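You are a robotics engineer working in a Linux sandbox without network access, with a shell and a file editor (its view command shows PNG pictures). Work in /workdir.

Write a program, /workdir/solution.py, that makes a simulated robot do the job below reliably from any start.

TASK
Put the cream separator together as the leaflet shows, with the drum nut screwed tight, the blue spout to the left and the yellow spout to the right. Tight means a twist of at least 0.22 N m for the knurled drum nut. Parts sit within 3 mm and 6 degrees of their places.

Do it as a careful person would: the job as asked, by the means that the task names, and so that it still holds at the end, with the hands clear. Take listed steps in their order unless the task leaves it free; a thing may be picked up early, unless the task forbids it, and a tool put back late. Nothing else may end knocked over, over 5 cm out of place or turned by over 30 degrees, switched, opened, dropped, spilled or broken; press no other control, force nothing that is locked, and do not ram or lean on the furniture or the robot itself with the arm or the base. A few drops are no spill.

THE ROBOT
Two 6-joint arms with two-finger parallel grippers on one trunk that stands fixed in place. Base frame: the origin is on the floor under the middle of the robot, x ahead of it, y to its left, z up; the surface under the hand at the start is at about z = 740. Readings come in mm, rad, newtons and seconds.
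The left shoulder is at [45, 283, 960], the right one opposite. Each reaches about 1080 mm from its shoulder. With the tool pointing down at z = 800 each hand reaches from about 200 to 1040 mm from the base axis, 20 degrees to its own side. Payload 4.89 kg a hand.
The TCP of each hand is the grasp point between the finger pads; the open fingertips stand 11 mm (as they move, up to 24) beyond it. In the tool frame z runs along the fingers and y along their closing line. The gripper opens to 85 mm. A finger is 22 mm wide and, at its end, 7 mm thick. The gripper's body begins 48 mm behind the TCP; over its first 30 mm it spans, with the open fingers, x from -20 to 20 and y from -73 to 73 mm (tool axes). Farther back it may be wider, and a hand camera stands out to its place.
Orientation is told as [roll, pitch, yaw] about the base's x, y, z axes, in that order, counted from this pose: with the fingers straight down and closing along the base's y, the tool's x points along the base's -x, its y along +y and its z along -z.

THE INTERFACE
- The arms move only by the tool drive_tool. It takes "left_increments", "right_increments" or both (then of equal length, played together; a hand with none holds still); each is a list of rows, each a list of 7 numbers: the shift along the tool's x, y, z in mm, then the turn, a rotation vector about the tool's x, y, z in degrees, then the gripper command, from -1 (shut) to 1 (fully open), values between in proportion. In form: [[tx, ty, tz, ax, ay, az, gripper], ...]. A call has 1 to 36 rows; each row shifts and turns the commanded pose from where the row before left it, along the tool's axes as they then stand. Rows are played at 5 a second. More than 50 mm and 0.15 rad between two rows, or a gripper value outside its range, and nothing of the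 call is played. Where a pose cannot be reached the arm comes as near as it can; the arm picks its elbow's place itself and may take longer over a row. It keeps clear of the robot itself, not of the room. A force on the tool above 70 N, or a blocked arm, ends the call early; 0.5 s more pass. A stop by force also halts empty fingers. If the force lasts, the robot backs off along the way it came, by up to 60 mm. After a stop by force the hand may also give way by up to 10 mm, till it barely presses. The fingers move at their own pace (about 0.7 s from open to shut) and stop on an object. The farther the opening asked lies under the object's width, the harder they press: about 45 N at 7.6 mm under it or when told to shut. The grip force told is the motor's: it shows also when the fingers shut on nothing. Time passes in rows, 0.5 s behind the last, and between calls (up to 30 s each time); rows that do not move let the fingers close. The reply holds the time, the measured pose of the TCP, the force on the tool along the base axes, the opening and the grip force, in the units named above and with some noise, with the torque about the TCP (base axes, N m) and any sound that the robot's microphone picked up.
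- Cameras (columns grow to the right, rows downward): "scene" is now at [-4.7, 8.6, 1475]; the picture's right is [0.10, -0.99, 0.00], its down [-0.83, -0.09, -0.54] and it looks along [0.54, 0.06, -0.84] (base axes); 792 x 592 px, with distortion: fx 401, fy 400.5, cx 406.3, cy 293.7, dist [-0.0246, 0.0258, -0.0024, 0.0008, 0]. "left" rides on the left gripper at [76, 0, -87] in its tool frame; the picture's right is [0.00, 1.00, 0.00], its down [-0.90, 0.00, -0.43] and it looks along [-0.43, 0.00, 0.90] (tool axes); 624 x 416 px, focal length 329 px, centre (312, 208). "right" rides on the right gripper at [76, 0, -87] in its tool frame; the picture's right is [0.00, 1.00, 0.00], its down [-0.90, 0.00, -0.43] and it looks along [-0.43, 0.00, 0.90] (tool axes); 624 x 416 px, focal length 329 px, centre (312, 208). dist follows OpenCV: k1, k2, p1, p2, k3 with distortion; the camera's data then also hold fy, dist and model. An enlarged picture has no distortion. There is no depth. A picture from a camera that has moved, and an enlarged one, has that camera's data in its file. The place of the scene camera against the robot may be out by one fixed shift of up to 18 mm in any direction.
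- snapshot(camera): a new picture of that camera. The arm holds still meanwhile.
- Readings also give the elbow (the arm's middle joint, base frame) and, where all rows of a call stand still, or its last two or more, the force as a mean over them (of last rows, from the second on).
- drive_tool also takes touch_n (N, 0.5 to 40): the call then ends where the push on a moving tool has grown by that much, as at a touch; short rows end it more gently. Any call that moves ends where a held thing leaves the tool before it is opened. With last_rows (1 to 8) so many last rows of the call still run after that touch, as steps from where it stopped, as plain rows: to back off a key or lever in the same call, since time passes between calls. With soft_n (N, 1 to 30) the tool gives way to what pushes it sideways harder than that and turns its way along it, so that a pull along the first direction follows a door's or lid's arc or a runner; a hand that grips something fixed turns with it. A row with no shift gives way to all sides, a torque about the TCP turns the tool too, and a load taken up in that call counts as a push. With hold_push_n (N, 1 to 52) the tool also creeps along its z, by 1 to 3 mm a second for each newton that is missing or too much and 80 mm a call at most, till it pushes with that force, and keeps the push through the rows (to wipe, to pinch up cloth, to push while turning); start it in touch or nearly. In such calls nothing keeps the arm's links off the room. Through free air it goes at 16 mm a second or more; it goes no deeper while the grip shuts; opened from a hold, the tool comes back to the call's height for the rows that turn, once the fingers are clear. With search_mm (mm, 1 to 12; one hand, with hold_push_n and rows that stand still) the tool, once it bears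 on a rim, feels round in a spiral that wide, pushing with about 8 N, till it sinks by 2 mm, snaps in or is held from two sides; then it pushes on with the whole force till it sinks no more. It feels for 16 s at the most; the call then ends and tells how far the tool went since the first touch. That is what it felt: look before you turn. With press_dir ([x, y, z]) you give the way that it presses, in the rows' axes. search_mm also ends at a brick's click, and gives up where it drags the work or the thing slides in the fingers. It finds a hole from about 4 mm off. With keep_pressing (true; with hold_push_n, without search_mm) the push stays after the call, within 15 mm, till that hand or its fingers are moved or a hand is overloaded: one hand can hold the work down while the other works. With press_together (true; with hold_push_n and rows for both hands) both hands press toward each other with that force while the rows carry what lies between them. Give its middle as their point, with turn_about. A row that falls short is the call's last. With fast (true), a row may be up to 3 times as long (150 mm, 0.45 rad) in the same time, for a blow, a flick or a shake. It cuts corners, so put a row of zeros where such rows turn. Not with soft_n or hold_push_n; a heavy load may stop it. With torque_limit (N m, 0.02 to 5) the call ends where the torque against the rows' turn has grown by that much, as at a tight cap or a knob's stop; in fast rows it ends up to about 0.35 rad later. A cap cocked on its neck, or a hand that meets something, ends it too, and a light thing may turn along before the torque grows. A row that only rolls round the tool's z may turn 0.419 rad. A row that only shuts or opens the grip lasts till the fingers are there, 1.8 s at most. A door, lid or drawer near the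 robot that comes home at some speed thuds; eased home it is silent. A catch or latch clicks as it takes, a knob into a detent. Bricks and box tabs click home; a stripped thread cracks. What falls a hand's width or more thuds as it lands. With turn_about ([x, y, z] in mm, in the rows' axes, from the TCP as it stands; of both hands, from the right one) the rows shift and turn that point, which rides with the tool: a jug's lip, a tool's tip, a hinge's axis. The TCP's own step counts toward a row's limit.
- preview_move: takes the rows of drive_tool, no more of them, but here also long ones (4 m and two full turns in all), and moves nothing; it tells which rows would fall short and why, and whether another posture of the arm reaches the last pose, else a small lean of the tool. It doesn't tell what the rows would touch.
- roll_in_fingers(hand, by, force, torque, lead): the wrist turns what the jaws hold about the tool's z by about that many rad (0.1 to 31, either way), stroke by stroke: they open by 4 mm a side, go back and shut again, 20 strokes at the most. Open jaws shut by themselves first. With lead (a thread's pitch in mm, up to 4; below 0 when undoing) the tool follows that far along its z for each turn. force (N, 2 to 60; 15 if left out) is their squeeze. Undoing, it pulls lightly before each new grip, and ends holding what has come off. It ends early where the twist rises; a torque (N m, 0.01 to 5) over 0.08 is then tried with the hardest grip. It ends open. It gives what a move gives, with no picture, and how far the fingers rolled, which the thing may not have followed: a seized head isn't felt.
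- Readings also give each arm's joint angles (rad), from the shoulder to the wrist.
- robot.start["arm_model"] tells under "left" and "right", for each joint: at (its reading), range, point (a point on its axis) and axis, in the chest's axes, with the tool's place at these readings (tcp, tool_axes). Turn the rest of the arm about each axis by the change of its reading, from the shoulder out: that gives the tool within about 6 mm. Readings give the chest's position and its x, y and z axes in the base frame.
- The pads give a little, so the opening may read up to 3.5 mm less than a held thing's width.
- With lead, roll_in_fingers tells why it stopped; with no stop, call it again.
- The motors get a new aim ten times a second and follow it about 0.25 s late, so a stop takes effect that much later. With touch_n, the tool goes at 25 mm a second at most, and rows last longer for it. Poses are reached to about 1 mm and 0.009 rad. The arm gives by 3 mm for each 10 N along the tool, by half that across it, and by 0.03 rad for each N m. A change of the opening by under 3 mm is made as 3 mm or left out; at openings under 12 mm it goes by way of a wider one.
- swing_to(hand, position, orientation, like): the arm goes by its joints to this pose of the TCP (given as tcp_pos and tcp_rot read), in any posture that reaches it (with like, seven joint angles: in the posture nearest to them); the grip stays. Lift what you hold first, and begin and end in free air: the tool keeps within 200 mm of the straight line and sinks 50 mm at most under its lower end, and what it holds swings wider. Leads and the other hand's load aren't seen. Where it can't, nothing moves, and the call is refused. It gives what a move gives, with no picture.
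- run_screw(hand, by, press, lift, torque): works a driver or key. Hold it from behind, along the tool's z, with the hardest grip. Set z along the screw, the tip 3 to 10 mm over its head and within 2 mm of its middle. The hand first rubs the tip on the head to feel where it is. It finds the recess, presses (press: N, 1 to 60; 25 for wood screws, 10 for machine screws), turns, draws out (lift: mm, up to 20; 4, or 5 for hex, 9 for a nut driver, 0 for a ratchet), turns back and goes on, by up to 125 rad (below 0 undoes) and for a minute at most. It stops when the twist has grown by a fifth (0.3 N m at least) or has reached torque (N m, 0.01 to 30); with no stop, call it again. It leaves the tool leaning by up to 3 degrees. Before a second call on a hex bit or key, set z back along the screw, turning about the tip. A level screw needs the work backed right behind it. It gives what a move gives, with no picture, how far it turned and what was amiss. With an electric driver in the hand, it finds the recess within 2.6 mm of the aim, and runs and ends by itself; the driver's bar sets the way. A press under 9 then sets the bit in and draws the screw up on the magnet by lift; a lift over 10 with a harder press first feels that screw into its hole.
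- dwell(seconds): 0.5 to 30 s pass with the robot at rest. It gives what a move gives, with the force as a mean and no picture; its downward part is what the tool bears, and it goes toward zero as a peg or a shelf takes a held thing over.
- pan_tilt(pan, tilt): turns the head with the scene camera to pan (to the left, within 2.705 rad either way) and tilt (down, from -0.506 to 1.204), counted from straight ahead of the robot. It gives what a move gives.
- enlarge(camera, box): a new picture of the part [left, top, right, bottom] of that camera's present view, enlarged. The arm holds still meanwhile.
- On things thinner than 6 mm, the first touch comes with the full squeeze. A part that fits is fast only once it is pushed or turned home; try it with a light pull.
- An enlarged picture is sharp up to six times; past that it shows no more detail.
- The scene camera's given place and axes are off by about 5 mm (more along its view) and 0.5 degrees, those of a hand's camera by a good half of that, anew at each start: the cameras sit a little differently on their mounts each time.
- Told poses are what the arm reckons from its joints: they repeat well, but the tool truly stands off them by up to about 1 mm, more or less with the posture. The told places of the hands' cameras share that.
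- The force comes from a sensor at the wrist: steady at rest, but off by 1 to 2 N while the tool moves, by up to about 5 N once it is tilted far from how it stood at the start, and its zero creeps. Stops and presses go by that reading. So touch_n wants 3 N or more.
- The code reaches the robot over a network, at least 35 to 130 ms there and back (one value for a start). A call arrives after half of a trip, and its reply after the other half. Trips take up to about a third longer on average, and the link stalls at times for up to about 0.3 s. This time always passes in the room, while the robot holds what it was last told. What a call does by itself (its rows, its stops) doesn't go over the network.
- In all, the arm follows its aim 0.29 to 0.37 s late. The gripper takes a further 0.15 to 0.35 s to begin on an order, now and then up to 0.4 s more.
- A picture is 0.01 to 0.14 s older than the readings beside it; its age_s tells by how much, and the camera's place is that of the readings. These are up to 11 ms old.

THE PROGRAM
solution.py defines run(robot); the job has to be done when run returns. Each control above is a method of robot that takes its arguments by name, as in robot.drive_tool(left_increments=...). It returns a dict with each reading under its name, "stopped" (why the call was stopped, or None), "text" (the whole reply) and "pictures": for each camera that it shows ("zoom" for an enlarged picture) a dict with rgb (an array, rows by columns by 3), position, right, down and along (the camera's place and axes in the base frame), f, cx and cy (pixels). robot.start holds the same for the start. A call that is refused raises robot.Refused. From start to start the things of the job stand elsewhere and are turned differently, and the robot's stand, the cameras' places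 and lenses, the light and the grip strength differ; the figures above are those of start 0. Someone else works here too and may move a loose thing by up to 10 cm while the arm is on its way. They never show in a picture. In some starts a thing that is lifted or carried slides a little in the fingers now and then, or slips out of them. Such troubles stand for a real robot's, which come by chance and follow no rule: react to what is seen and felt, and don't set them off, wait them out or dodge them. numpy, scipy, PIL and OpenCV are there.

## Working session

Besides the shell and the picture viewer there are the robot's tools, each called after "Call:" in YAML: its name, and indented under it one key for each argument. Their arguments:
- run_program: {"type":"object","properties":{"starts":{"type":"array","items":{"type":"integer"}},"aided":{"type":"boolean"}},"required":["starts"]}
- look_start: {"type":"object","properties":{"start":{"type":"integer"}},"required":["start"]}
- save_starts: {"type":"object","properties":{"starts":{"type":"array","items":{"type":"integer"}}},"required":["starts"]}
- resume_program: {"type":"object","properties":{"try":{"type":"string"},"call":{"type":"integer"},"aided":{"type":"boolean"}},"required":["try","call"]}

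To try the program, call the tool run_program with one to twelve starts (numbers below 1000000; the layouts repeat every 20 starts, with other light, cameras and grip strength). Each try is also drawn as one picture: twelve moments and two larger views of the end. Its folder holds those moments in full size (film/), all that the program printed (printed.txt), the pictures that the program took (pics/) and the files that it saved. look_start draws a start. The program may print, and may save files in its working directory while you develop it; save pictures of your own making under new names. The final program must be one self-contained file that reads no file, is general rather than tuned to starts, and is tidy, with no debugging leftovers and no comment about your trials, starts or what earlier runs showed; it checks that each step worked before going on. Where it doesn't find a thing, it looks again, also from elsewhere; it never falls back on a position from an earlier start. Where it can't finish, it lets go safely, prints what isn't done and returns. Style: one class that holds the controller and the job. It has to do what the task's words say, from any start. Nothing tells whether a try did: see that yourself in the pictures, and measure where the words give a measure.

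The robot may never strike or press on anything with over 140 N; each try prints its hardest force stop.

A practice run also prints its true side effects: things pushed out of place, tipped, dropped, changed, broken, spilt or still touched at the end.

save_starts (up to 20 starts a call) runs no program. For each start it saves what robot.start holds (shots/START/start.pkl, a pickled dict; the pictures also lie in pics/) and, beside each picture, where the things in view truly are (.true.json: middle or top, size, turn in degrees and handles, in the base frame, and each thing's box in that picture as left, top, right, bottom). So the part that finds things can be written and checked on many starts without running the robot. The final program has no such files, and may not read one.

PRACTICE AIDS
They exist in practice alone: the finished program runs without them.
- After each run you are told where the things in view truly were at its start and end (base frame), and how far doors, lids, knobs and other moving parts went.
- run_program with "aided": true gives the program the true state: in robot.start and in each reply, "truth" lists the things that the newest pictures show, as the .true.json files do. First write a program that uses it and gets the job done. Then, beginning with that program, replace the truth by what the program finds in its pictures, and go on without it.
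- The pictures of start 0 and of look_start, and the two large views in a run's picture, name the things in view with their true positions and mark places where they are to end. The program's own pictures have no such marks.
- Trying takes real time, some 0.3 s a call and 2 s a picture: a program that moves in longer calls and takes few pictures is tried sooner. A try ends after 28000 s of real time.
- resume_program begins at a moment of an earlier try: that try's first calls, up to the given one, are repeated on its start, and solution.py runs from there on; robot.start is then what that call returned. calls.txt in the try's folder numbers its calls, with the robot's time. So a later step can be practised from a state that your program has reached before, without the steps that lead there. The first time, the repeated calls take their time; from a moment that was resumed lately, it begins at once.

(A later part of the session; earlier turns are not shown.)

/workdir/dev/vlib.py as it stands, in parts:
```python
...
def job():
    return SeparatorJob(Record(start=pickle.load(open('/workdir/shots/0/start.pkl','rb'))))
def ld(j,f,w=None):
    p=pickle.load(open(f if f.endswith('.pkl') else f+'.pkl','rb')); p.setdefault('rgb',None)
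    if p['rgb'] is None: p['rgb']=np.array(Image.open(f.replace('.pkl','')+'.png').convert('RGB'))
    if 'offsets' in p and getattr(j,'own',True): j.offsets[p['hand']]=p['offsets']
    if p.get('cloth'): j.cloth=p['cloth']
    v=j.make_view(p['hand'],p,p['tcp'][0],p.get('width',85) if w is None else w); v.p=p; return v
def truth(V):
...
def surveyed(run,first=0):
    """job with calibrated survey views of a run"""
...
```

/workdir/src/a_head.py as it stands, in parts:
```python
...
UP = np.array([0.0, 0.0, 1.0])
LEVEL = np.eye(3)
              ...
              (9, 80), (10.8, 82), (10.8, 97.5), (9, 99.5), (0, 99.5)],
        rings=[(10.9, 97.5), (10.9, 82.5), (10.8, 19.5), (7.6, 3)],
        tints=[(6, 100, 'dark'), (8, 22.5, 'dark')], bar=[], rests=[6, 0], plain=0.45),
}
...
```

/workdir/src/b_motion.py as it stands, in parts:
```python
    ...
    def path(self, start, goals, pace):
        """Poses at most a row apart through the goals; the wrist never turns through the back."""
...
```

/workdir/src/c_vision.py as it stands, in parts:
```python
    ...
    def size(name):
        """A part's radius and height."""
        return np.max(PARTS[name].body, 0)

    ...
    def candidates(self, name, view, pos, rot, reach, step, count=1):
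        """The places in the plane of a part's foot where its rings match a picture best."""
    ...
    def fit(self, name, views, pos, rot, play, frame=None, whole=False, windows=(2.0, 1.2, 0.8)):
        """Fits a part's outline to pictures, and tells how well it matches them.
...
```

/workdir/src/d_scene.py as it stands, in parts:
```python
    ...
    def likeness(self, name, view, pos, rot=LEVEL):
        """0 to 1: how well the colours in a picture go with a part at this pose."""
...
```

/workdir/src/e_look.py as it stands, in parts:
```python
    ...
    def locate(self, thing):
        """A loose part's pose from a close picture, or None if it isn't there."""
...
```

```bash
cd /workdir; cat src/g_job.py; cat dev/trace.py
```

```text
    # ------------------------------------------------------------------ handling

    def holding(self):
        width = self.hold.width
        return abs(self.state[self.hand + '_width'] - width) < min(3.5, width / 2)

    def take(self, name):
        """Picks a part up to seat it; where needed it first rights it or makes room for it."""
        for _ in range(10):
            things = sorted((thing for thing in self.loose if thing.name == name),
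                            key=lambda thing: np.linalg.norm((thing.pos - self.stack[0].pos)[:2]))
            if not things:
                raise RuntimeError(f'the {name} was not found')
            nearest = sorted(self.loose, key=lambda other: self.distance(other, self.middle(things[0])))
            blocking = [other for other in nearest if other.name != name][:2]
            options = ([(thing, self.plan_seating) for thing in things]
                       + [(thing, self.plan_shift) for thing in things + blocking])
            for thing, planner in options:
                way = planner(thing)
                if way:
                    break
            else:
                raise RuntimeError(f'there is no room to take the {name}')
            if self.pick(thing, way):
                if planner == self.plan_seating:
                    return
                self.set_down()
        raise RuntimeError(f'the {name} could not be gripped')

    def pick(self, thing, way):
        """Looks at a part from close by and lifts it. If that fails, it finds out where it is."""
        hand = self.hand
        self.travel(hand, *self.approach(thing, way)[0], way.hold.opening)
        seen = self.locate(thing)
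        if seen is None:
            self.search(thing)
            return False
        changed = np.linalg.norm(seen.pos - thing.pos) > 7
        thing.pos, thing.rot = seen.pos, seen.rot
        if changed:
            return False
        if not self.clasp(thing, way):
            self.search(thing)
            return False
        self.forget(thing)
        if thing.name == 'nut' and self.astray(thing):
            self.unscrew()
        self.move({hand: self.escape(self.aim[hand], way, 25)}, 15)
        return True

    def clasp(self, thing, way):
        """Goes down on a part and grips it; comes back up if it isn't between the fingers."""
        hand, poses = self.hand, self.approach(thing, way)
        pos, rot = poses[-1]
        self.hold = way.hold
        self.move({hand: poses[1:3]}, 30)
        touched = self.feel(hand, pos, rot, gentle=6)
        if self.pose(hand)[0][2] < pos[2] + 2.5:
            if touched:
                self.move({hand: [(self.aim[hand][0] + 0.7 * UP, rot)]})
            held = self.in_tool(thing, self.pose(hand))
            if self.gauge(held, NEAR).match > 0.35:
                self.grip(hand, 0)
                if self.holding():
                    held.pos[1] = way.hold.pos[1]
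                    self.load = held
                    return True
                self.grip(hand, way.hold.opening)
        self.move({hand: poses[2::-1]}, 30)
        return False

    def gauge(self, held, *plays):
        """A part's pose in the tool frame from a picture, with as many plays as it takes."""
        view = self.look_at(self.carried(held, self.pose(self.hand)), 8)
        tips = view.tool[0] + self.tip(self.hold.width) * view.tool[1][:, 2], view.tool[1]
        best = Record(**vars(self.carried(held, view.tool)), match=-1)
        for play in plays:
            seen = self.fit(held.name, [view], best.pos, best.rot, play, tips, not self.hold.usual)
            best = seen if seen.match > best.match + 0.05 else best
            if best.match > 0.85:
                break
        rot = self.aligned(best, view, 15) if PARTS[held.name].bar and self.hold.usual else None
        if rot is not None and self.between(rot, best.rot) > 2.5:
            best.rot = rot
        return Record(**vars(self.in_tool(best, view.tool)), match=best.match)

    def lower(self):
        """Carries the held part over the separator and feels it down onto its seat."""
        hand, name, hold = self.hand, self.load.name, self.hold
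        firm = (1, 0.6, 1, 0, 0, 0) if hold.usual and not hold.side else (1.5, 1, 1.5, 2.5, 2.5, 2)
        slid = np.add(firm, (2, 0, 3, 1, 4, 0))
        rise = self.top() + 16 - self.seats(name)[0].pos[2]
        release = self.onto_seat(hand, self.load, hold, self.yaw(self.aim[hand][1]))
        if release is None:
            raise RuntimeError(f'there is no room to seat the {name}')
        pos, rot = release
        self.travel(hand, pos + rise * UP, rot)
        for twist in (0, 2, -2) if name == 'base' else (0, 0, 0):
            held = self.gauge(self.load, firm, slid, slid)
            if not self.holding() or held.match < 0.3:
                raise RuntimeError(f'the {name} has slipped')
            self.load = held
            pos, rot = min((self.holding_at(held, seat) for seat in self.seats(name)),
                           key=lambda pose: abs(self.yaw(pose[1]) - self.yaw(rot)))
            rot = self.turn('z', twist) @ rot
            self.move({hand: [(pos + (rise - 8) * UP, rot)]})
            # The palm meets the spindle before the lowest discs are down; they slide the rest.
            end = max(pos[2], self.top() - 48) if name == 'disc' else pos[2]
            touched = self.feel(hand, np.r_[pos[:2], end - 7], rot, gentle=16,
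                                soft_n=2.5 + self.lean(rot @ TOOL_DOWN) / 8)
            spare = {'seal': 7, 'nut': NUT_TRAVEL + 2}.get(name, 3)
            if not self.holding() or touched and self.pose(hand)[0][2] < end + spare:
                return
            self.move({hand: [(pos + rise * UP, rot)]}, 15)
        raise RuntimeError(f'the {name} does not go onto its seat')

    def roll(self, **arguments):
        stopped = self.call('roll_in_fingers', hand=self.hand, force=15, **arguments)['stopped']
        self.aim[self.hand] = self.pose(self.hand)
        return stopped or ''

    def tighten(self):
        """Screws the nut down until it resists with the torque asked."""
        for _ in range(4):
            stopped = self.roll(by=9.0, torque=NUT_TORQUE, lead=2.0)
            if stopped:
                break
        self.tight = 'torque asked' in stopped

    def unscrew(self):
        self.tight = False
        self.roll(by=-25.0, lead=-2.0)
        if not self.holding():
            raise RuntimeError('the nut does not come off')

    def let_go(self):
        """Opens the fingers and draws them out and up."""
        hand, part = self.hand, self.carried(self.load, self.aim[self.hand])
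        self.load = None
        self.grip(hand, self.hold.release)
        pos, rot = self.aim[hand]
        out = rot @ self.hold.entry
        slow = self.path(self.aim[hand], [(pos + out * 10 / np.linalg.norm(out), rot)], 5)
        pos = pos + out
        height = max(self.top(), part.pos[2] + max(self.size(part.name)), pos[2] - 20) + 40
        self.move({hand: slow + [(pos, rot), (np.r_[pos[:2], height], rot)]}, 25)

    def set_down(self):
        """Leaves the held part on a free spot of the table."""
        hand = self.hand
        release = self.onto_table(hand, self.load, self.hold, self.yaw(self.aim[hand][1]))
        if release is None:
            raise RuntimeError(f'there is no room to put the {self.load.name} down')
        pos, rot = release
        self.travel(hand, pos + 25 * UP, rot)
        self.feel(hand, pos - 6 * UP, rot, gentle=16)
        part = self.carried(self.load, self.pose(hand))
        self.let_go()
        if self.lean(part.rot) < 70:
            part.pos[2], part.rot = TABLE, self.turn('z', self.heading(part.rot))
        self.loose.append(part)

    def empty_hand(self):
        """Ends a grip safely, wherever it stands."""
        if self.load and self.holding():
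            try:
                if not self.landing(self.hold):
                    raise RuntimeError(f'the {self.load.name} cannot be stood on the table')
                self.set_down()
            except RuntimeError:
                if self.load and self.holding():
                    pos, rot = self.aim[self.hand]
                    self.feel(self.hand, np.r_[pos[:2], TABLE], rot)
        if self.load:
            self.let_go()

    # ------------------------------------------------------------------ checking

    def inspect(self, name, yaw):
        """A part's pose on the separator from a picture taken above it, or None if it is not there."""
        seat = self.seats(name)[0]
        radius, height = self.size(name)
        above = max(self.top(), seat.pos[2] + height) + 40 + 1.1 * radius
        self.use(self.hand)
        self.travel(self.hand, np.r_[seat.pos[:2], above], self.tool(yaw), 85)
        view = self.look_at(seat, 12)
        least, close = SEATS[name].shows, (1.5, 1.5, 1.5, 1.5, 1.5, 0)
        if name == self.stack[-1].name:
            least = max(least, self.fit(name, [view], seat.pos - DISC_PITCH * UP, LEVEL, close).match)
        for rise, play in ((0, close), (4, (4, 4, 5, 4, 4, 0))):
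            seen = self.fit(name, [view], seat.pos + rise * UP, seat.rot, play)
            steel = PARTS[name].tints[0][2] == 'steel'
            if seen.match * (1 if steel else self.likeness(name, view, seen.pos, seen.rot)) > least:
                break
        else:
            return None
        askew = 0
        if PARTS[name].bar:
            rot = self.aligned(seen, view)
            seen.rot = seen.rot if rot is None else rot
            askew = 90 if rot is None else self.between(rot, seat.rot, 180 if name == 'base' else 360)
        off, seen.off = seen.pos - seat.pos, seen.pos[:2] - self.axis[self.hand]
        seen.seated = (np.hypot(*off[:2]) < (5 if name == 'float' else 2.7) and abs(off[2]) < 2.7
                       and askew < 3.5 and (name != 'nut' or self.tight)
                       and self.lean(seen.rot) < (1.5 if name == 'seal' else 3.5))
        return seen

    def confirm(self, name):
        """Looks for a part on its seat, also from other sides, and notes it if it is there."""
        first = 0 if 'spout' in name else np.clip(self.yaw(self.aim[self.hand][1]), -45, 45)
        sightings = []
        for yaw in (first, first + 70, first - 70):
            seen = self.inspect(name, yaw)
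            if seen and seen.seated:
                seen.pos[2] = self.seats(name)[0].pos[2]
                self.stack.append(seen)
                return True
            sightings += [seen] if seen else []
        if len(sightings) > 1:
            self.loose.append(max(sightings, key=lambda seen: seen.match))
        return False

    # ------------------------------------------------------------------ the job

    def face_motor(self):
        """Turns the motor's label to the front, pushing its lugs round with open fingers."""
        hand, motor = self.hand, self.stack[0]
        for _ in range(5):
            facing = self.heading(motor.rot)
            angle = self.wrap(-90 - facing)
            if abs(angle) < 3.5:
                return
            sense = np.sign(angle)
            sweep = angle + 17 * sense
            first = self.wrap(facing + 90 - 35 * sense + sweep / 2, 180) - sweep / 2
            pos = motor.pos + (SEATS['base'].height + 0.7 + self.tip(73)) * UP
            self.travel(hand, pos + 50 * UP, self.tool(first), 73)
            self.feel(hand, pos, self.tool(first), gentle=8)
            seen = self.fit('motor', [self.look(hand)], motor.pos, LEVEL, (1.5, 1.5, 1, 0, 0, 0))
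            if seen.match > 0.3 and self.pose(hand)[0][2] < pos[2] + 3:
                pos = np.r_[pos[:2], self.aim[hand][0][2]]
                yaws = np.r_[np.linspace(first, first + sweep, int(abs(sweep) / 5) + 2),
                             first + sweep - 5 * sense * np.arange(4)]
                self.drive({hand: [(pos, self.tool(yaw)) for yaw in yaws]})
                facing += angle
            self.move({hand: [(pos + 50 * UP, self.aim[hand][1])]}, 20)
            self.measure_motor(facing)
        raise RuntimeError('the motor could not be turned to the front')

    def prepare(self):
        """Finds the motor and the parts, and turns the motor to the front."""
        for shift in SURVEY_SHIFTS:
            try:
                self.take_stock(self.find_motor(shift))
                return self.face_motor()
            except RuntimeError as error:
                print(f'Trouble: {error}.')
        raise RuntimeError('the motor could not be made ready')

    def install(self, name):
        """Fits a part and checks that it sits in its place."""
        self.take(name)
        self.lower()
        if name == 'nut':
            self.tighten()
        self.let_go()
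        if not self.confirm(name):
            raise RuntimeError(f'the {name} is not on its seat')

    def recover(self):
        """After a mishap, finds out anew where the parts are and how far the separator stands."""
        self.empty_hand()
        built, self.mistaken = len(self.stack), []
        self.take_stock()
        if len(self.stack) > built or any(map(self.astray, self.loose)):
            return
        if built == 1:
            self.measure_motor(self.heading(self.stack[0].rot))
            self.face_motor()
        elif not self.confirm(self.stack.pop().name):
            self.take_stock()

    def build(self):
        """Fits all parts in the leaflet's order; what goes wrong is put right and tried again."""
        self.prepare()
        mishaps = []
        while self.to_fit():
            try:
                if mishaps and not mishaps[-1].mended:
                    self.recover()
                    mishaps[-1].mended = True
                else:
                    self.install(self.to_fit()[0])
            except RuntimeError as error:
                print(f'Trouble: {error}.')
                mishaps.append(Record(step=len(self.stack), mended=False))
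                if len(mishaps) > 12 or sum(m.step == len(self.stack) for m in mishaps) > 4:
                    raise

    def assemble(self):
        try:
            self.build()
            print('The separator is assembled.')
        except (RuntimeError, self.robot.Refused) as error:
            print(f'Stopped: {error}. Not fitted: {", ".join(self.to_fit())}.')
        try:
            self.empty_hand()
            for hand in SIDE:
                self.park(hand)
        except (RuntimeError, self.robot.Refused) as error:
            print(f'The hands could not be drawn back: {error}.')


def run(robot):
    SeparatorJob(robot).assemble()


# ---- development tracing (not part of the final program)
import pickle as _pk, time as _tm, traceback as _tb
from PIL import Image as _Im
np.set_printoptions(suppress=True, precision=1, linewidth=200)
_NM={'separator motor':'motor','drum base':'base','rubber seal':'seal','cone disc':'disc','parting disc':'parting disc','drum hood':'hood','skim milk spout':'blue spout','cream spout':'yellow spout','float chamber':'chamber','float':'float','milk bowl':'bowl','milk stopper':'stopper','knurled drum nut':'nut'}
def _f(x):
    if isinstance(x,Record) and hasattr(x,'hold'): return f"<way yaw{SeparatorJob.yaw(x.rot):.0f} lean{SeparatorJob.lean(x.rot@TOOL_DOWN):.0f} hold t{x.hold.tilt} w{x.hold.width} {'usual' if x.hold.usual else x.hold.pos} out{np.linalg.norm(x.out):.0f}>"
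    if isinstance(x,Record) and hasattr(x,'pos'):
        s=f"<{x.name} {np.round(x.pos,1)} h{SeparatorJob.heading(x.rot):.1f} l{SeparatorJob.lean(x.rot):.1f}"
        return s+(f" m{x.match:.2f}>" if hasattr(x,'match') else '>')
    if isinstance(x,Record): return '<view>'
    if isinstance(x,(list,tuple)): return '['+', '.join(map(_f,x))+']' if not(len(x) and isinstance(x[0],Record) and hasattr(x[0],'image')) else '<views>'
    if isinstance(x,np.ndarray) and x.shape==(3,3): return f'R(yaw{SeparatorJob.yaw(x):.0f} lean{SeparatorJob.lean(x@TOOL_DOWN):.0f})'
    if isinstance(x,np.ndarray): return str(np.round(x,1))
    if isinstance(x,float): return f'{x:.2f}'
    return str(x)[:70]
class Traced(SeparatorJob):
    n=0; pics=0; ctx=[]; truth=None; last_pic=None
    def say(self,*a):
        line=' '.join([f"[{self.state['clock']:.0f}s c{self.n}]",*map(str,a)])
        open('log.txt','a').write(line+'\n')
        if any(k in line for k in('heard','  search','set_down','] end')) or 'STOP' in line and 'torque asked' not in line: print(line[:120])
    def call(self,control,**k):
        r=super().call(control,**k); self.n+=1
        if r.get('truth') is not None: self.truth=r['truth']
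        if control!='preview_move':
            heard=[l for l in r['text'].split('\n') if l.startswith('heard')]
            if heard: self.say('   ',heard)
            if r.get('stopped') and 'as was asked' not in r['stopped']: self.say('   STOP',r['stopped'][:150])
        elif 'every row is in reach' not in r: self.say('   preview',r['text'][:200].replace('\n',' '))
        if control=='roll_in_fingers': self.say('   roll',r.get('fingers rolled'),r.get('strokes'),self.pose(k['hand'])[0])
        return r
    def make_view(self,hand,picture,tcp,width):
        self.pics+=1; tag=f"v{self.pics:03d}_{self.ctx[-1] if self.ctx else ''}".replace(' ','-'); self.last_pic=tag
        p={k:v for k,v in picture.items() if k!='rgb'}
        p.update(hand=hand,tcp=(tcp,self.pose(hand)[1]),width=width,truth=self.truth,offsets=self.offsets[hand],cloth=self.cloth,load=self.load and vars(self.load),stack=[vars(t) for t in self.stack],loose=[vars(t) for t in self.loose],table=self.edges_of_table,leaflet=self.leaflet,board=self.board)
        _pk.dump(p,open(tag+'.pkl','wb')); _Im.fromarray(picture['rgb']).save(tag+'.png')
        return super().make_view(hand,picture,tcp,width)
    def true(self,thing):
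        c=[t for t in self.truth or [] if _NM.get(t['name'])==thing.name]
        if not c: return ''
        mid=thing.pos+thing.rot@[29*('spout' in thing.name),0,self.size(thing.name)[1]/2]
        t=min(c,key=lambda t:np.linalg.norm(np.array(t['centre'])-mid))
        return f"| true-est {np.round(np.array(t['centre'])-mid,1)} yaw{t['yaw']} tilt{t['tilt']}"
    def save_state(self):
        d={k:v for k,v in vars(self).items() if k not in('robot','state','truth') and not callable(v)}
        def plain(v):
            if isinstance(v,Record): return {'__rec':{k:plain(x) for k,x in vars(v).items()}}
            if isinstance(v,list): return [plain(x) for x in v]
            return v
        _pk.dump({k:plain(v) for k,v in d.items()},open(f'state_c{self.n:04d}.pkl','wb'))
    def feel(self,hand,pos,rot,*a,**k):
        r=super().feel(hand,pos,rot,*a,**k)
        self.say('  feel','touch' if r else 'free',f"at {self.pose(hand)[0]} vs goal {self.pose(hand)[0]-pos} F{self.state[hand+'_wrist_force']} w{self.state[hand+'_width']}")
        return r
    def restore(self):
        def rec(v):
            if isinstance(v,dict) and '__rec' in v: return Record(**{k:rec(x) for k,x in v['__rec'].items()})
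            if isinstance(v,list): return [rec(x) for x in v]
            return v
        import base64
        vars(self).update({k:rec(v) for k,v in _pk.loads(base64.b64decode(RESUME)).items()})
        self.robot.start.setdefault('pictures',{})
        for h in SIDE: self.robot.start['pictures'].setdefault(h,{'f':self.__dict__.get('f0',{}).get(h,328.6)})
def _wrap(name):
    def method(self,*a,**k):
        what=next((x.name if isinstance(x,Record) else x for x in a if isinstance(x,Record) and hasattr(x,'name') or isinstance(x,str) and x in PARTS),self.load.name if self.load else '')
        if name in('install','recover'): self.say('=====',name,what); self.save_state()
        self.ctx.append(name+'_'+what); t=_tm.process_time()
        try: r=getattr(SeparatorJob,name)(self,*a,**k)
        except Exception as e:
            if not hasattr(e,'told'): self.say(name,'RAISED',repr(e)[:200]); e.told=1
            raise
        finally: self.ctx.pop()
        extra=''
        if name in('locate','inspect','recognise'): extra=(self.true(r) if r else '')+' '+str(self.last_pic)+(' NOTSEATED' if name=='inspect' and not(r and r.seated) else '')
        if name=='gauge':
            before=a[0]; extra=f'm{r.match:.2f} d_in_tool {np.round(r.pos-before.pos,1)} {np.round(np.degrees(Rotation.from_matrix(r.rot@before.rot.T).as_rotvec()),1)} '+self.true(self.carried(r,self.pose(self.hand)))+' '+self.last_pic
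            self.say('  gauge',extra); return r
        if name=='locate': a=()
        if name.startswith('plan'): extra=self.hand
        if name=='take_stock': extra=' '.join(f'{t.name[:4]}({t.pos[0]:.0f},{t.pos[1]:.0f}){getattr(t,"match",0):.2f}' for t in self.loose)+f' leaflet {np.array(self.leaflet)} table {np.array(self.edges_of_table)}'; a=()
        if name in('find_motor','face_motor','measure_motor'): extra=_f(self.stack[0])+self.true(self.stack[0])+str(self.axis)
        if name not in('install','take','survey','recover'): self.say(' ',name,_f(list(a)) if a else '','->',_f(r),extra,f'cpu{_tm.process_time()-t:.1f}' if _tm.process_time()-t>2 else '')
        return r
    setattr(Traced,name,method)
for _n in 'install recover take plan_seating plan_shift locate search gauge inspect grip find_motor take_stock face_motor survey calibrate set_down measure_motor examine recognise verify'.split(): _wrap(_n)
def run(robot):
    job=Traced(robot)
    try:
        if RESUME: job.restore(); job.prepare=(job.recover if RECOVER else lambda: None)
        else: job.f0={h:robot.start['pictures'][h]['f'] for h in SIDE}
        job.assemble()
    except Exception: _tb.print_exc(file=__import__('sys').stdout)
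    job.say('end')
```

```bash
cd /workdir; cat dev/t35.py; echo ----; cat dev/t23.py; echo ----; cat dev/vlib.py; echo ---; cat dev/ed.py; echo ---; cat dev/sum.py; echo ---; cat dev/t33.py; nproc
```

```text
exec(open('/workdir/dev/vlib.py').read())
fs=sorted(glob.glob('/workdir/runs/02[78]_*/v*_stopper.pkl'))
def test(label,rings,whole):
    if rings: PARTS['stopper'].rings=rings
    out={'locate':[],'inspect':[],'gauge':[]}
    for f in fs:
        kind=f.split('_')[-2]
        if kind not in out: continue
        j=job(); v=ld(j,f); p=v.p
        if kind=='gauge' and p['load']: continue
        if kind=='inspect': pos=np.r_[p['stack'][-1]['pos'][:2],973.]
        else:
            pos=[t for t in p['loose'] if t['name']=='stopper'][0]['pos'].copy(); pos[2]=746
            pos=j.candidates('stopper',v,pos,LEVEL,16,.5)[0][1]
        s=j.fit('stopper',[v],pos,LEVEL,(3,3,5,0,0,0),None,whole)
        out[kind].append((s.pos[2]-pos[2],s.match,*(s.pos-pos)[:2]))
    print(label,*[f'{k} {np.mean(o,0)} sd {np.std(o,0)[:2]}' for k,o in out.items()],sep='\n   ')
test('old',None,False)
test('whole',None,True)
test('new',[(10.8,97.5),(10.8,82),(9,99.5),(10,19.5)],False)
test('new2',[(10.8,97.5),(10.8,82),(10,19.5),(7,3)],False)
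----
import sys; sys.path.insert(0,'dev')
from vlib import *
for run in sys.argv[1:]:
    j,V=surveyed(run); T=truth(V); t0=time.time()
    m=j.identify(V,['motor'],[]); F=j.identify(V,ORDER,m)
    print(run,len(F),f'{time.time()-t0:.0f}s',j.trace_table(V),j.trace_leaflet(V))
    for f in F:
        e=min([(np.linalg.norm(f.pos[:2]-c),n) for n,c,y in T]); print(f"{f.name[:4]}:{f.match:.2f}"+(f"!!{f.pos[:2].round()}{e[1]}" if e[1]!=f.name or e[0]>6 else ''),end=' ')
    print()
----
import pickle,numpy as np,cv2,time,glob,json,sys,os
from PIL import Image
np.set_printoptions(suppress=True,precision=2,linewidth=170)
exec(''.join(open(f).read()+'\n' for f in sorted(glob.glob('/workdir/src/*.py'))))
NM={'separator motor':'motor','drum base':'base','rubber seal':'seal','cone disc':'disc','parting disc':'parting disc','drum hood':'hood','skim milk spout':'blue spout','cream spout':'yellow spout','float chamber':'chamber','float':'float','milk bowl':'bowl','milk stopper':'stopper','knurled drum nut':'nut'}
def job():
    return SeparatorJob(Record(start=pickle.load(open('/workdir/shots/0/start.pkl','rb'))))
def ld(j,f,w=None):
    p=pickle.load(open(f if f.endswith('.pkl') else f+'.pkl','rb')); p.setdefault('rgb',None)
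    if p['rgb'] is None: p['rgb']=np.array(Image.open(f.replace('.pkl','')+'.png').convert('RGB'))
    if 'offsets' in p and getattr(j,'own',True): j.offsets[p['hand']]=p['offsets']
    if p.get('cloth'): j.cloth=p['cloth']
    v=j.make_view(p['hand'],p,p['tcp'][0],p.get('width',85) if w is None else w); v.p=p; return v
def truth(V):
    out=[]
    for v in V:
        for t in v.p['truth'] or []:
            if t['name'] in NM:
                c=np.array(t['centre'][:2],float)
                if 'spout' in t['name']: a=np.radians(t['yaw']); c-=29*np.array([np.cos(a),np.sin(a)])
                if not any(np.linalg.norm(c-o[1])<5 and o[0]==NM[t['name']] for o in out): out.append((NM[t['name']],c,t))
    return out
def draw(j,v,things,out=None,k=1,whole=False):
    im=np.nan_to_num(v.image,nan=120).astype(np.uint8); im=(im*.5+v.p['rgb']*.5).astype(np.uint8) if hasattr(v,'p') else im
    im=cv2.resize(im,None,fx=k,fy=k,interpolation=cv2.INTER_CUBIC)
    for t in things:
        P,_,ok=j.outline(t.name,(v.origin-t.pos)@t.rot,whole); ok[:,::2]=False
        for u in j.project(v,t.pos+P[ok]@t.rot.T)*k:
            if 0<=u[0]<im.shape[1] and 0<=u[1]<im.shape[0]: im[int(u[1]),int(u[0])]=(255,0,255)
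    if out: Image.fromarray(im).save(out)
    return im
def sheet(ims,cols=3,out='/workdir/t.png'):
    ims=list(ims); h=max(i.shape[0] for i in ims); w=max(i.shape[1] for i in ims)
    ims=[np.pad(i,((0,h-i.shape[0]),(0,w-i.shape[1]),(0,0))) for i in ims]
    while len(ims)%cols: ims.append(ims[0]*0)
    Image.fromarray(np.vstack([np.hstack(ims[i:i+cols]) for i in range(0,len(ims),cols)])).save(out)
def surveyed(run,first=0):
    """job with calibrated survey views of a run"""
    j=job(); fs=sorted(glob.glob(f'/workdir/runs/{run}/v*.pkl'))
    V=[ld(j,f) for f in [f for f in fs if 'survey' in f][first:][:8]]
    for f in fs[::-1]:
        p=pickle.load(open(f,'rb'))
        if not j.offsets[p['hand']].any(): j.offsets[p['hand']]=p['offsets']
    for v in V: j.mount(v,j.offsets[v.hand])
    j.cloth={h:j.table_colour([v for v in V if v.hand==h]) for h in SIDE}
    return j,V
---
def sub(p,old,new,cnt=1):
    s=open(p).read(); assert old in s,(p,old); open(p,'w').write(s.replace(old,new) if cnt==0 else s.replace(old,new,cnt))
def between(p,a,b,new):
    s=open(p).read(); i=s.index(a); k=s.index(b,i) if b else len(s); open(p,'w').write(s[:i]+new+s[k:])
A,B,C,D,E,F,G=('/workdir/src/'+f for f in('a_head.py','b_motion.py','c_vision.py','d_scene.py','e_look.py','f_plan.py','g_job.py'))
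T='/workdir/dev/trace.py'
---
"""short digest of dev logs: sum.py 027"""
import sys,glob,re
for d in sorted(glob.glob(f'/workdir/runs/{sys.argv[1]}_*')):
    print('##',d[14:]); L=open(d+'/log.txt').read().split('\n')
    for l in L:
        m=re.search(r'gauge m([\d.]+)',l); lo=re.search(r'locate .* m([\d.]+)>',l)
        odd=('RAISED' in l or 'NOTSEATED' in l or 'heard' in l or 'preview' in l or 'recover' in l or 'plan_shift' in l or 'recognise' in l or '  search' in l
             or 'STOP' in l and 'torque asked' not in l or '-> None' in l and ('locate' in l or 'plan_' in l) or m and float(m[1])<.7 or lo and float(lo[1])<.65)
        if odd: print(l[:int(sys.argv[2]) if len(sys.argv)>2 else 190])
---
"""final offsets (truth at each part's inspect picture and at the stopper's) vs motor"""
import sys; sys.path.insert(0,'dev')
from vlib import *
for d in sorted(sum((glob.glob(f'runs/{r}_*') for r in sys.argv[1:]),[])):
    last={}
    for f in sorted(glob.glob(d+'/v*.pkl')):
        p=pickle.load(open(f,'rb'))
        for t in p['truth'] or []:
            if t['name'] in NM and t['name']!='cone disc':
                c=np.array(t['centre'][:2],float)
                if 'spout' in t['name']: a=np.radians(t['yaw']); c-=29*np.array([np.cos(a),np.sin(a)])
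                last[NM[t['name']]]=c
    m=last['motor']; log=open(d+'/log.txt').read()
    import re
    ax=re.findall(r"'left': array\(\[([^\]]+)\]\), 'right': array\(\[([^\]]+)\]",log)[-1]
    print(d[5:].ljust(12),'axisL',(np.array(ax[0].split(','),float)-m).round(1),'R',(np.array(ax[1].split(','),float)-m).round(1),*[f'{n[:4]}{(last[n]-m).round().astype(int)}' for n in('blue spout','yellow spout','chamber','float','bowl','stopper') if n in last])
2
```

```bash
cd /workdir; grep -h "stopper" runs/027_*/log.txt runs/028_*/log.txt | grep -E "locate|gauge|inspect" | cut -c1-200
```

```text
[714s c339]   locate  -> <stopper [375.8 225.2 745.5] h0.0 l0.0 m1.08>  v091_locate_stopper 
[719s c342]   gauge m1.27 d_in_tool [-0.8 -0.1  1.4] [ 0. -0.  0.]  v092_gauge_stopper
[728s c346]   gauge m1.11 d_in_tool [-0.8 -0.2  1.6] [ 0.  0. -0.]  v093_gauge_stopper
[741s c352]   inspect [stopper, 0.11] -> <stopper [566.1  42.5 971.3] h0.0 l0.6 m1.41>  v094_inspect_stopper 
[792s c370]   locate  -> <stopper [300.  269.8 745.6] h0.0 l0.0 m1.08>  v103_locate_stopper 
[797s c373]   gauge m1.22 d_in_tool [-0.3  0.2  1.6] [ 0.  0. -0.]  v104_gauge_stopper
[807s c377]   gauge m1.22 d_in_tool [-0.3  0.2  1.6] [-0. -0. -0.]  v105_gauge_stopper
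[819s c383]   inspect [stopper, 0.11] -> <stopper [506.  101.9 971.2] h0.0 l0.4 m1.46>  v106_inspect_stopper 
[691s c349]   locate  -> <stopper [381.3 294.3 740.4] h0.0 l0.0 m1.11>  v097_locate_stopper 
[696s c352]   gauge m1.15 d_in_tool [ 0.7  0.1 -2.9] [-0.  0.  0.]  v098_gauge_stopper
[704s c356]   gauge m1.04 d_in_tool [ 0.2 -0.1 -3.2] [ 0.  -0.5  0. ]  v099_gauge_stopper
[716s c362]   inspect [stopper, -0.00] -> <stopper [564.8 152.4 970.8] h-0.0 l0.4 m1.47>  v100_inspect_stopper 
[675s c325]   locate  -> <stopper [289.5 247.5 745.5] h0.0 l0.0 m1.15>  v087_locate_stopper 
[679s c328]   gauge m1.22 d_in_tool [-0.7  0.2  1.6] [0. 0. 0.]  v088_gauge_stopper
[687s c332]   gauge m1.13 d_in_tool [-0.8  0.4  1.6] [ 0.  0. -0.]  v089_gauge_stopper
[700s c338]   inspect [stopper, 0.00] -> <stopper [471.4  98.8 971.9] h0.0 l0.6 m1.36>  v090_inspect_stopper 
[820s c363]   locate  -> <stopper [336.  185.6 745.5] h0.0 l0.0 m1.10>  v101_locate_stopper 
[825s c366]   gauge m1.28 d_in_tool [-0.5  0.3  1.8] [-0. -0. -0.]  v102_gauge_stopper
[834s c370]   gauge m1.17 d_in_tool [-0.4  0.8  1.8] [-0.  0. -0.]  v103_gauge_stopper
[846s c376]   inspect [stopper, 0.11] -> <stopper [510.   -8.2 971.5] h0.0 l0.6 m1.31>  v104_inspect_stopper 
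[829s c392]   locate  -> <stopper [290.  306.8 745.5] h0.0 l0.0 m1.04>  v116_locate_stopper 
[834s c395]   gauge m1.15 d_in_tool [-0.6  0.1  1.3] [-0. -0.  0.]  v117_gauge_stopper
[842s c399]   gauge m1.14 d_in_tool [-0.4  0.7  1.2] [ 0. -0. -0.]  v118_gauge_stopper
[855s c405]   inspect [stopper, -0.12] -> <stopper [458.6 159.7 971.3] h0.0 l0.3 m1.37>  v119_inspect_stopper 
[666s c323]   locate  -> <stopper [290.2 218.8 745.4] h0.0 l0.0 m1.12>  v086_locate_stopper 
[671s c326]   gauge m1.15 d_in_tool [-0.5  0.3  1.7] [0. 0. 0.]  v087_gauge_stopper
[679s c330]   gauge m1.11 d_in_tool [-0.6  0.2  1.8] [-0.  0.  0.]  v088_gauge_stopper
[691s c336]   inspect [stopper, -0.00] -> <stopper [453.4 114.6 971.4] h-0.0 l0.4 m1.36>  v089_inspect_stopper 
[645s c322]   locate  -> <stopper [388.8 304.8 745.4] h0.0 l0.0 m1.06>  v086_locate_stopper 
[649s c325]   gauge m1.20 d_in_tool [-0.7 -0.1  1.6] [-0.  0.  0.]  v087_gauge_stopper
[658s c329]   gauge m0.90 d_in_tool [-0.5 -0.3  1.7] [-0. -0.  0.]  v088_gauge_stopper
[669s c335]   inspect [stopper, 0.12] -> <stopper [566.6 142.2 970.9] h0.0 l0.7 m1.39>  v089_inspect_stopper 
[718s c351]   locate  -> <stopper [308.4 310.  745.3] h0.0 l0.0 m1.11>  v097_locate_stopper 
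[723s c354]   gauge m1.22 d_in_tool [-0.5 -0.   0.9] [-0.  0. -0.]  v098_gauge_stopper
[731s c358]   gauge m1.27 d_in_tool [-0.3  0.4  0.6] [-0. -0. -0.]  v099_gauge_stopper
[743s c364]   inspect [stopper, -0.11] -> <stopper [452.6 144.6 971.6] h0.0 l0.6 m1.41>  v100_inspect_stopper 
[655s c313]   locate  -> <stopper [426.6 178.2 740.4] h0.0 l0.0 m1.17>  v084_locate_stopper 
[660s c316]   gauge m1.15 d_in_tool [ 0.7  0.1 -2.8] [ 0.  0. -0.]  v085_gauge_stopper
[667s c320]   gauge m1.06 d_in_tool [-0.2  0.5 -2.3] [-0.3 -0.6  0. ]  v086_gauge_stopper
[679s c326]   inspect [stopper, 0.12] -> <stopper [565.4  41.8 971. ] h-0.0 l0.8 m1.44>  v087_inspect_stopper 
[659s c322]   locate  -> <stopper [312.3 253.5 745.5] h0.0 l0.0 m1.13>  v086_locate_stopper 
[663s c325]   gauge m1.13 d_in_tool [-0.2  0.   1.6] [-0. -0. -0.]  v087_gauge_stopper
[671s c329]   gauge m0.86 d_in_tool [-0.6 -0.1  2.2] [0. 0. 0.]  v088_gauge_stopper
[683s c335]   inspect [stopper, 0.11] -> <stopper [470.2  99.6 971.1] h0.0 l0.7 m1.26>  v089_inspect_stopper 
[688s c326]   locate  -> <stopper [385.3 239.6 745.4] h0.0 l0.0 m1.05>  v087_locate_stopper 
[693s c329]   gauge m1.21 d_in_tool [-0.8 -0.1  1.2] [-0. -0.  0.]  v088_gauge_stopper
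[702s c333]   gauge m1.19 d_in_tool [-0.5  0.4  0.8] [ 0.  0. -0.]  v089_gauge_stopper
[713s c339]   inspect [stopper, 0.11] -> <stopper [557.6  88.  971.2] h-0.0 l0.5 m1.31>  v090_inspect_stopper 
[83s c49]   locate  -> <stopper [352.5 243.4 740.6] h0.0 l0.0 m1.08>  v019_locate_stopper 
[658s c315]   locate  -> <stopper [350.  243.2 745.7] h0.0 l0.0 m1.14>  v084_locate_stopper 
[662s c318]   gauge m1.12 d_in_tool [-1.   0.2  1.9] [ 0. -0.  0.]  v085_gauge_stopper
[671s c322]   gauge m1.18 d_in_tool [-0.8  0.9  1.5] [ 0.  0. -0.]  v086_gauge_stopper
[683s c328]   inspect [stopper, -0.00] -> <stopper [526.  152.1 971. ] h0.0 l0.1 m1.32>  v087_inspect_stopper 
[656s c322]   locate  -> <stopper [404.2 314.  745.5] h0.0 l0.0 m1.10>  v086_locate_stopper 
[660s c325]   gauge m1.17 d_in_tool [-0.7  0.1  1.8] [ 0. -0.  0.]  v087_gauge_stopper
[668s c329]   gauge m1.24 d_in_tool [-0.5  0.1  0.6] [-0. -0.  0.]  v088_gauge_stopper
[680s c335]   inspect [stopper, -0.29] -> <stopper [547.1 146.6 971.4] h0.0 l0.7 m1.31>  v089_inspect_stopper 
[668s c322]   locate  -> <stopper [288.6 245.7 745.5] h0.0 l0.0 m1.09>  v086_locate_stopper 
[673s c325]   gauge m1.20 d_in_tool [-0.4  0.1  1.7] [-0.  0. -0.]  v087_gauge_stopper
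[680s c329]   gauge m1.12 d_in_tool [-0.5 -0.   1.8] [ 0.  0. -0.]  v088_gauge_stopper
[692s c335]   inspect [stopper, -0.00] -> <stopper [471.7 149.6 971.4] h0.0 l0.6 m1.37>  v089_inspect_stopper 
```

```bash
cd /workdir; python3 - <<'E'
import sys; sys.path.insert(0,'dev'); from ed import *
sub(A,"rings=[(10.9, 97.5), (10.9, 82.5), (10.8, 19.5), (7.6, 3)],","rings=[(10.8, 97.5), (10.8, 82), (10, 19.5), (7, 3)],")
sub(A,"rests=[6, 0], plain=0.45)","rests=[6], plain=0.65)")
E
cat > dev/t36.py <<'E'
exec(open('/workdir/dev/vlib.py').read())
# stopper: inspect scores where it is there (inspect_stopper) and where it is not (inspect_bowl)
for kind in('inspect_stopper','inspect_bowl'):
    out=[]
    for f in sorted(glob.glob(f'/workdir/runs/02[478]_*/v*_{kind}.pkl')):
        j=job(); v=ld(j,f); p=v.p
        pos=np.r_[p['stack'][-1]['pos'][:2],973.]
        r=[]
        for rise,play in((0,(1.5,1.5,1.5,1.5,1.5,0)),(4,(4,4,5,4,4,0))):
            s=j.fit('stopper',[v],pos+rise*UP,LEVEL,play)
            r+=[s.match*j.likeness('stopper',v,s.pos,s.rot),s.pos[2]-973]
        out.append(r)
    print(kind); print(np.array(out).T)
out=[]
for f in sorted(glob.glob('/workdir/runs/02[478]_*/v*_locate_stopper.pkl')):
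    j=job(); v=ld(j,f); p=v.p
    t=Record(**[t for t in p['loose'] if t['name']=='stopper'][0]); t.pos[2]=746
    j.look_at=lambda *a:v
    s=j.locate(t); out.append([s.match,*(s.pos-t.pos)])
print(np.array(out).T)
E
python3 dev/t36.py; python3 dev/t23.py 028_start14 028_start17 027_start4 027_start9 | cut -c1-330
```

```text
inspect_stopper
[[ 1.1   1.14  1.15  1.17  1.16  1.09  1.11  1.12  1.18  1.07  1.17  1.16  1.12  1.    1.13  1.17]
 [-0.48 -1.02 -1.07 -1.44 -0.31 -0.66 -0.91 -0.61 -1.36 -0.76 -1.12 -1.29 -0.99 -1.28 -0.95 -0.67]
 [ 1.09  1.14  0.9   1.16  0.89  0.9   0.96  1.13  1.14  1.1   1.17  1.16  0.88  0.98  1.06  0.93]
 [-0.55 -1.03 -0.4  -1.54  0.33 -0.27 -0.37 -0.59 -1.34 -0.94 -1.15 -1.32 -0.39 -0.94 -0.72 -0.12]]
inspect_bowl
[[ 0.11  0.17  0.11  0.17  0.11  0.15  0.15  0.17  0.14  0.13  0.24  0.17  0.16  0.23  0.17  0.16]
 [-1.51 -0.49  0.14 -0.43 -0.95 -0.52 -0.57  0.17 -1.41 -0.69  0.09 -0.09  0.3   0.18  0.07 -1.14]
 [ 0.12  0.2   0.12  0.23  0.16  0.19  0.12  0.16  0.14  0.2   0.29  0.18  0.16  0.16  0.21  0.23]
 [-4.67  1.6  -5.09  5.84  8.43  5.31 -3.4   8.31  0.46  5.69  2.96 -0.46  2.96  2.32  2.73  7.11]]
[[ 1.15  1.24  1.21  1.19  1.18  1.21  1.23  1.23  1.23  1.2   1.25  1.17  1.22  0.91  1.11  1.23  1.25]
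 [ 0.67  0.74  0.11 -0.14  0.79 -1.37 -0.09  0.23  0.14 -0.98 -0.01  0.57 -0.7  -0.62 -0.29  0.73  0.4 ]
 [ 0.18 -0.43 -0.34 -0.18 -0.01  1.93 -0.55  0.   -0.68 -1.11  0.23  0.7  -0.83  0.32  0.13 -0.64 -0.57]
 [-0.12 -0.16 -0.38 -0.42 -0.13 -0.19  0.08 -0.08 -0.25 -0.01 -0.11 -0.09 -0.2  -0.51 -0.26 -0.07  0.05]]
028_start14 17 14s (np.float64(295.0), np.float64(985.0), np.float64(-595.0), np.float64(695.0)) (np.float64(788.0), np.float64(-473.0), np.float64(-22.0))
yell:1.36 seal:1.35 nut:1.34!![446. -10.]seal blue:1.33 disc:1.31 cham:1.30 disc:1.30 disc:1.28 disc:1.27 bowl:1.24 disc:1.20 floa:1.20 base:1.19 disc:1.19 hood:1.00 part:0.75 stop:0.93!![425. 178.]seal 
028_start17 16 15s (np.float64(260.0), np.float64(975.0), np.float64(-495.0), np.float64(795.0)) (np.float64(730.0), np.float64(-333.0), np.float64(103.0))
seal:1.42 disc:1.35 yell:1.34 disc:1.32 hood:1.32 disc:1.32 disc:1.32 cham:1.31 disc:1.30 blue:1.29 disc:1.27 floa:1.21 bowl:1.18 base:1.16 nut:1.09!![313.  37.]seal part:1.04 
027_start4 17 14s (np.float64(295.0), np.float64(980.0), np.float64(-495.0), np.float64(795.0)) (np.float64(768.0), np.float64(-373.0), np.float64(73.0))
seal:1.40 yell:1.34 disc:1.34 disc:1.33 blue:1.32 hood:1.29 nut:1.29!![404. 113.]seal disc:1.29 disc:1.29 disc:1.27 cham:1.26 disc:1.26 part:1.20 floa:1.17 bowl:1.16 base:1.14 stop:0.91!![378. 295.]seal 
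027_start9 17 15s (np.float64(200.0), np.float64(925.0), np.float64(-495.0), np.float64(795.0)) (np.float64(676.0), np.float64(-333.0), np.float64(98.0))
seal:1.40 disc:1.34 disc:1.34 disc:1.34 disc:1.33 disc:1.33 blue:1.33 disc:1.32 cham:1.27 yell:1.27 floa:1.25 bowl:1.21 part:1.17 base:1.17 nut:1.16!![312.  48.]base hood:1.04 stop:0.87!![291. 307.]seal 
```

```bash
cd /workdir; cat > dev/t37.py <<'E'
exec(open('/workdir/dev/vlib.py').read())
import re
for d in sorted(glob.glob('/workdir/runs/02[78]_*')):
    j,V=surveyed(d.split('/')[-1]); name='stopper'
    tp=np.array(re.findall(r'locate  -> <stopper \[([^\]]+)\]',open(d+'/log.txt').read())[-1].split(),float)
    options=[]
    for view in V:
        below=np.array([view.origin[0]+30,view.origin[1],746])
        for score,pos in j.candidates(name,view,below,LEVEL,310,1.5,16): options.append((score*j.likeness(name,view,pos),pos,view))
    R=[]
    for score,pos,view in options:
        second=[s for s,p,v in options if v is not view and np.linalg.norm(p-pos)<7]
        R.append((score+.25*min(max(second,default=0),score),pos))
    T=truth(V)
    good=max([s for s,p in R if np.linalg.norm(p-tp)<8],default=0)
    bad=sorted([(round(s,2),*p[:2].round()) for s,p in R if np.linalg.norm(p-tp)>=8 and all(np.linalg.norm(p[:2]-c)>j.size(n)[0]*.7+8 for n,c,_ in T)])[::-1][:2]
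    print(d[-11:],f'{good:.2f}',np.array(bad).ravel())
E
python3 dev/t37.py
```

```text
027_start10 0.83 [   0.59  707.   -197.      0.49  543.    -94.  ]
/027_start3 0.77 [   0.47  486.    -73.      0.44  479.   -284.  ]
/027_start4 0.91 [   0.55  669.   -181.      0.55  531.   -106.  ]
/027_start6 0.76 [   0.48  575.   -104.      0.46  580.    -25.  ]
/027_start8 0.72 [   0.54  570.   -124.      0.49  534.   -412.  ]
/027_start9 0.87 [   0.61  517.    -10.      0.49  501.   -217.  ]
028_start11 0.72 [  0.63 514.   -30.     0.4  554.   -56.  ]
028_start12 0.82 [   0.48  545.   -181.      0.44  684.   -208.  ]
028_start13 0.82 [   0.6   505.     -0.      0.44  606.   -182.  ]
028_start14 0.93 [  0.5  453.   -12.     0.45 536.   -90.  ]
028_start15 0.88 [  0.44 336.    14.     0.41 569.   -54.  ]
028_start16 1.06 [   0.42  282.    206.      0.4   568.   -111.  ]
028_start17 0.60 [   0.53  516.   -211.      0.44  547.   -356.  ]
028_start18 0.87 [   0.44  535.   -158.      0.42  283.    205.  ]
028_start19 0.77 [   0.41  552.   -131.      0.4   488.    -25.  ]
```

```bash
cd /workdir; python3 - <<'E'
import sys; sys.path.insert(0,'dev'); from ed import *
sub(A,"rests=[6], plain=0.65)","rests=[6], plain=0.55)")
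E
grep -h "find_motor" runs/02[78]_*/log.txt | cut -c1-170; ls start0 start0/pics; ls runs/028_start14 | head -20; awk 'length>100{print FILENAME": "FNR": "length}' src/*.py
```

```text
[64s c45]   find_motor [0] -> <views> <motor [565.6  42.4 740. ] h-175.1 l0.0 m1.23>| true-est [-0.6  0.6  0. ] yaw-175.0 tilt0{'left': array([565.7,  42.5]), 'right': ar
[65s c45]   find_motor [0] -> <views> <motor [504.8 101.6 740. ] h-178.6 l0.0 m1.33>| true-est [-0.8  0.4  0. ] yaw-179.0 tilt0{'left': array([504.9, 102. ]), 'right': ar
[60s c45]   find_motor [0] -> <views> <motor [565.  152.6 740. ] h-91.0 l0.0 m1.28>| true-est [-0.   0.4  0. ] yaw-91.0 tilt0{'left': array([565.4, 152.8]), 'right': arra
[59s c45]   find_motor [0] -> <views> <motor [470.1 100.  740. ] h-89.8 l0.0 m1.30>| true-est [-0.1  0.   0. ] yaw-90.0 tilt0{'left': array([470.2, 100. ]), 'right': arra
[62s c45]   find_motor [0] -> <views> <motor [509.4  -8.6 740. ] h88.2 l0.0 m1.27>| true-est [-0.4 -0.4  0. ] yaw88.0 tilt0{'left': array([509.2,  -8.6]), 'right': array(
[62s c45]   find_motor [0] -> <views> <motor [458.5 159.4 740. ] h-91.7 l0.0 m1.30>| true-est [ 0.5 -0.4  0. ] yaw-92.0 tilt0{'left': array([458.6, 159.3]), 'right': arra
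[60s c45]   find_motor [0] -> <views> <motor [452.  114.7 740. ] h174.7 l0.0 m1.30>| true-est [0.  0.3 0. ] yaw175.0 tilt0{'left': array([452. , 114.8]), 'right': array([
[58s c45]   find_motor [0] -> <views> <motor [566.2 142.7 740. ] h-92.5 l0.0 m1.26>| true-est [-0.2  0.3  0. ] yaw-93.0 tilt0{'left': array([566. , 142.8]), 'right': arra
[60s c45]   find_motor [0] -> <views> <motor [452.9 144.7 740. ] h-91.4 l0.0 m1.27>| true-est [0.1 0.3 0. ] yaw-92.0 tilt0{'left': array([452.5, 145.2]), 'right': array([
[60s c45]   find_motor [0] -> <views> <motor [566.5  42.2 740. ] h-88.7 l0.0 m1.29>| true-est [ 0.5 -0.2  0. ] yaw-89.0 tilt0{'left': array([566.6,  42.1]), 'right': arra
[60s c45]   find_motor [0] -> <views> <motor [470.1 100.2 740. ] h-90.1 l0.0 m1.18>| true-est [-0.1 -0.2  0. ] yaw-90.0 tilt0{'left': array([470.3, 100.1]), 'right': arra
[59s c45]   find_motor [0] -> <views> <motor [555.7  88.7 740. ] h-77.3 l0.0 m1.25>| true-est [0.3 0.3 0. ] yaw-77.0 tilt0{'left': array([555.5,  88.6]), 'right': array([
[60s c45]   find_motor [0] -> <views> <motor [525.4 153.6 740. ] h-91.1 l0.0 m1.21>| true-est [-0.4 -0.6  0. ] yaw-91.0 tilt0{'left': array([525.6, 153.6]), 'right': arra
[58s c45]   find_motor [0] -> <views> <motor [546.3 147.1 740. ] h-91.4 l0.0 m1.27>| true-est [-0.3 -0.1  0. ] yaw-91.0 tilt0{'left': array([546.2, 147.3]), 'right': arra
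[59s c45]   find_motor [0] -> <views> <motor [469.9 150.1 740. ] h-89.9 l0.0 m1.27>| true-est [ 0.1 -0.1  0. ] yaw-90.0 tilt0{'left': array([470. , 150.1]), 'right': arra
start0:
pics

start0/pics:
000_left.json
000_left.png
000_right.json
000_right.png
000_scene.json
000_scene.png
calls.txt
film
film.png
log.txt
pics
printed.txt
solution.py
state_c0048.pkl
state_c0064.pkl
state_c0080.pkl
state_c0096.pkl
state_c0112.pkl
state_c0128.pkl
state_c0144.pkl
state_c0160.pkl
state_c0176.pkl
state_c0192.pkl
state_c0208.pkl
state_c0227.pkl
state_c0244.pkl
src/b_motion.py: 159: 101
src/b_motion.py: 188: 102
src/b_motion.py: 246: 101
src/c_vision.py: 44: 102
src/c_vision.py: 163: 107
src/c_vision.py: 166: 105
src/c_vision.py: 215: 101
src/d_scene.py: 16: 102
src/d_scene.py: 91: 101
src/d_scene.py: 160: 101
src/d_scene.py: 180: 101
src/d_scene.py: 225: 102
src/d_scene.py: 228: 101
src/d_scene.py: 248: 101
src/e_look.py: 63: 101
src/e_look.py: 84: 101
src/e_look.py: 109: 101
src/f_plan.py: 16: 101
src/f_plan.py: 46: 102
src/f_plan.py: 51: 101
src/f_plan.py: 88: 101
src/f_plan.py: 106: 101
src/f_plan.py: 153: 101
src/g_job.py: 14: 104
src/g_job.py: 180: 103
src/g_job.py: 189: 102
src/g_job.py: 201: 102
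```

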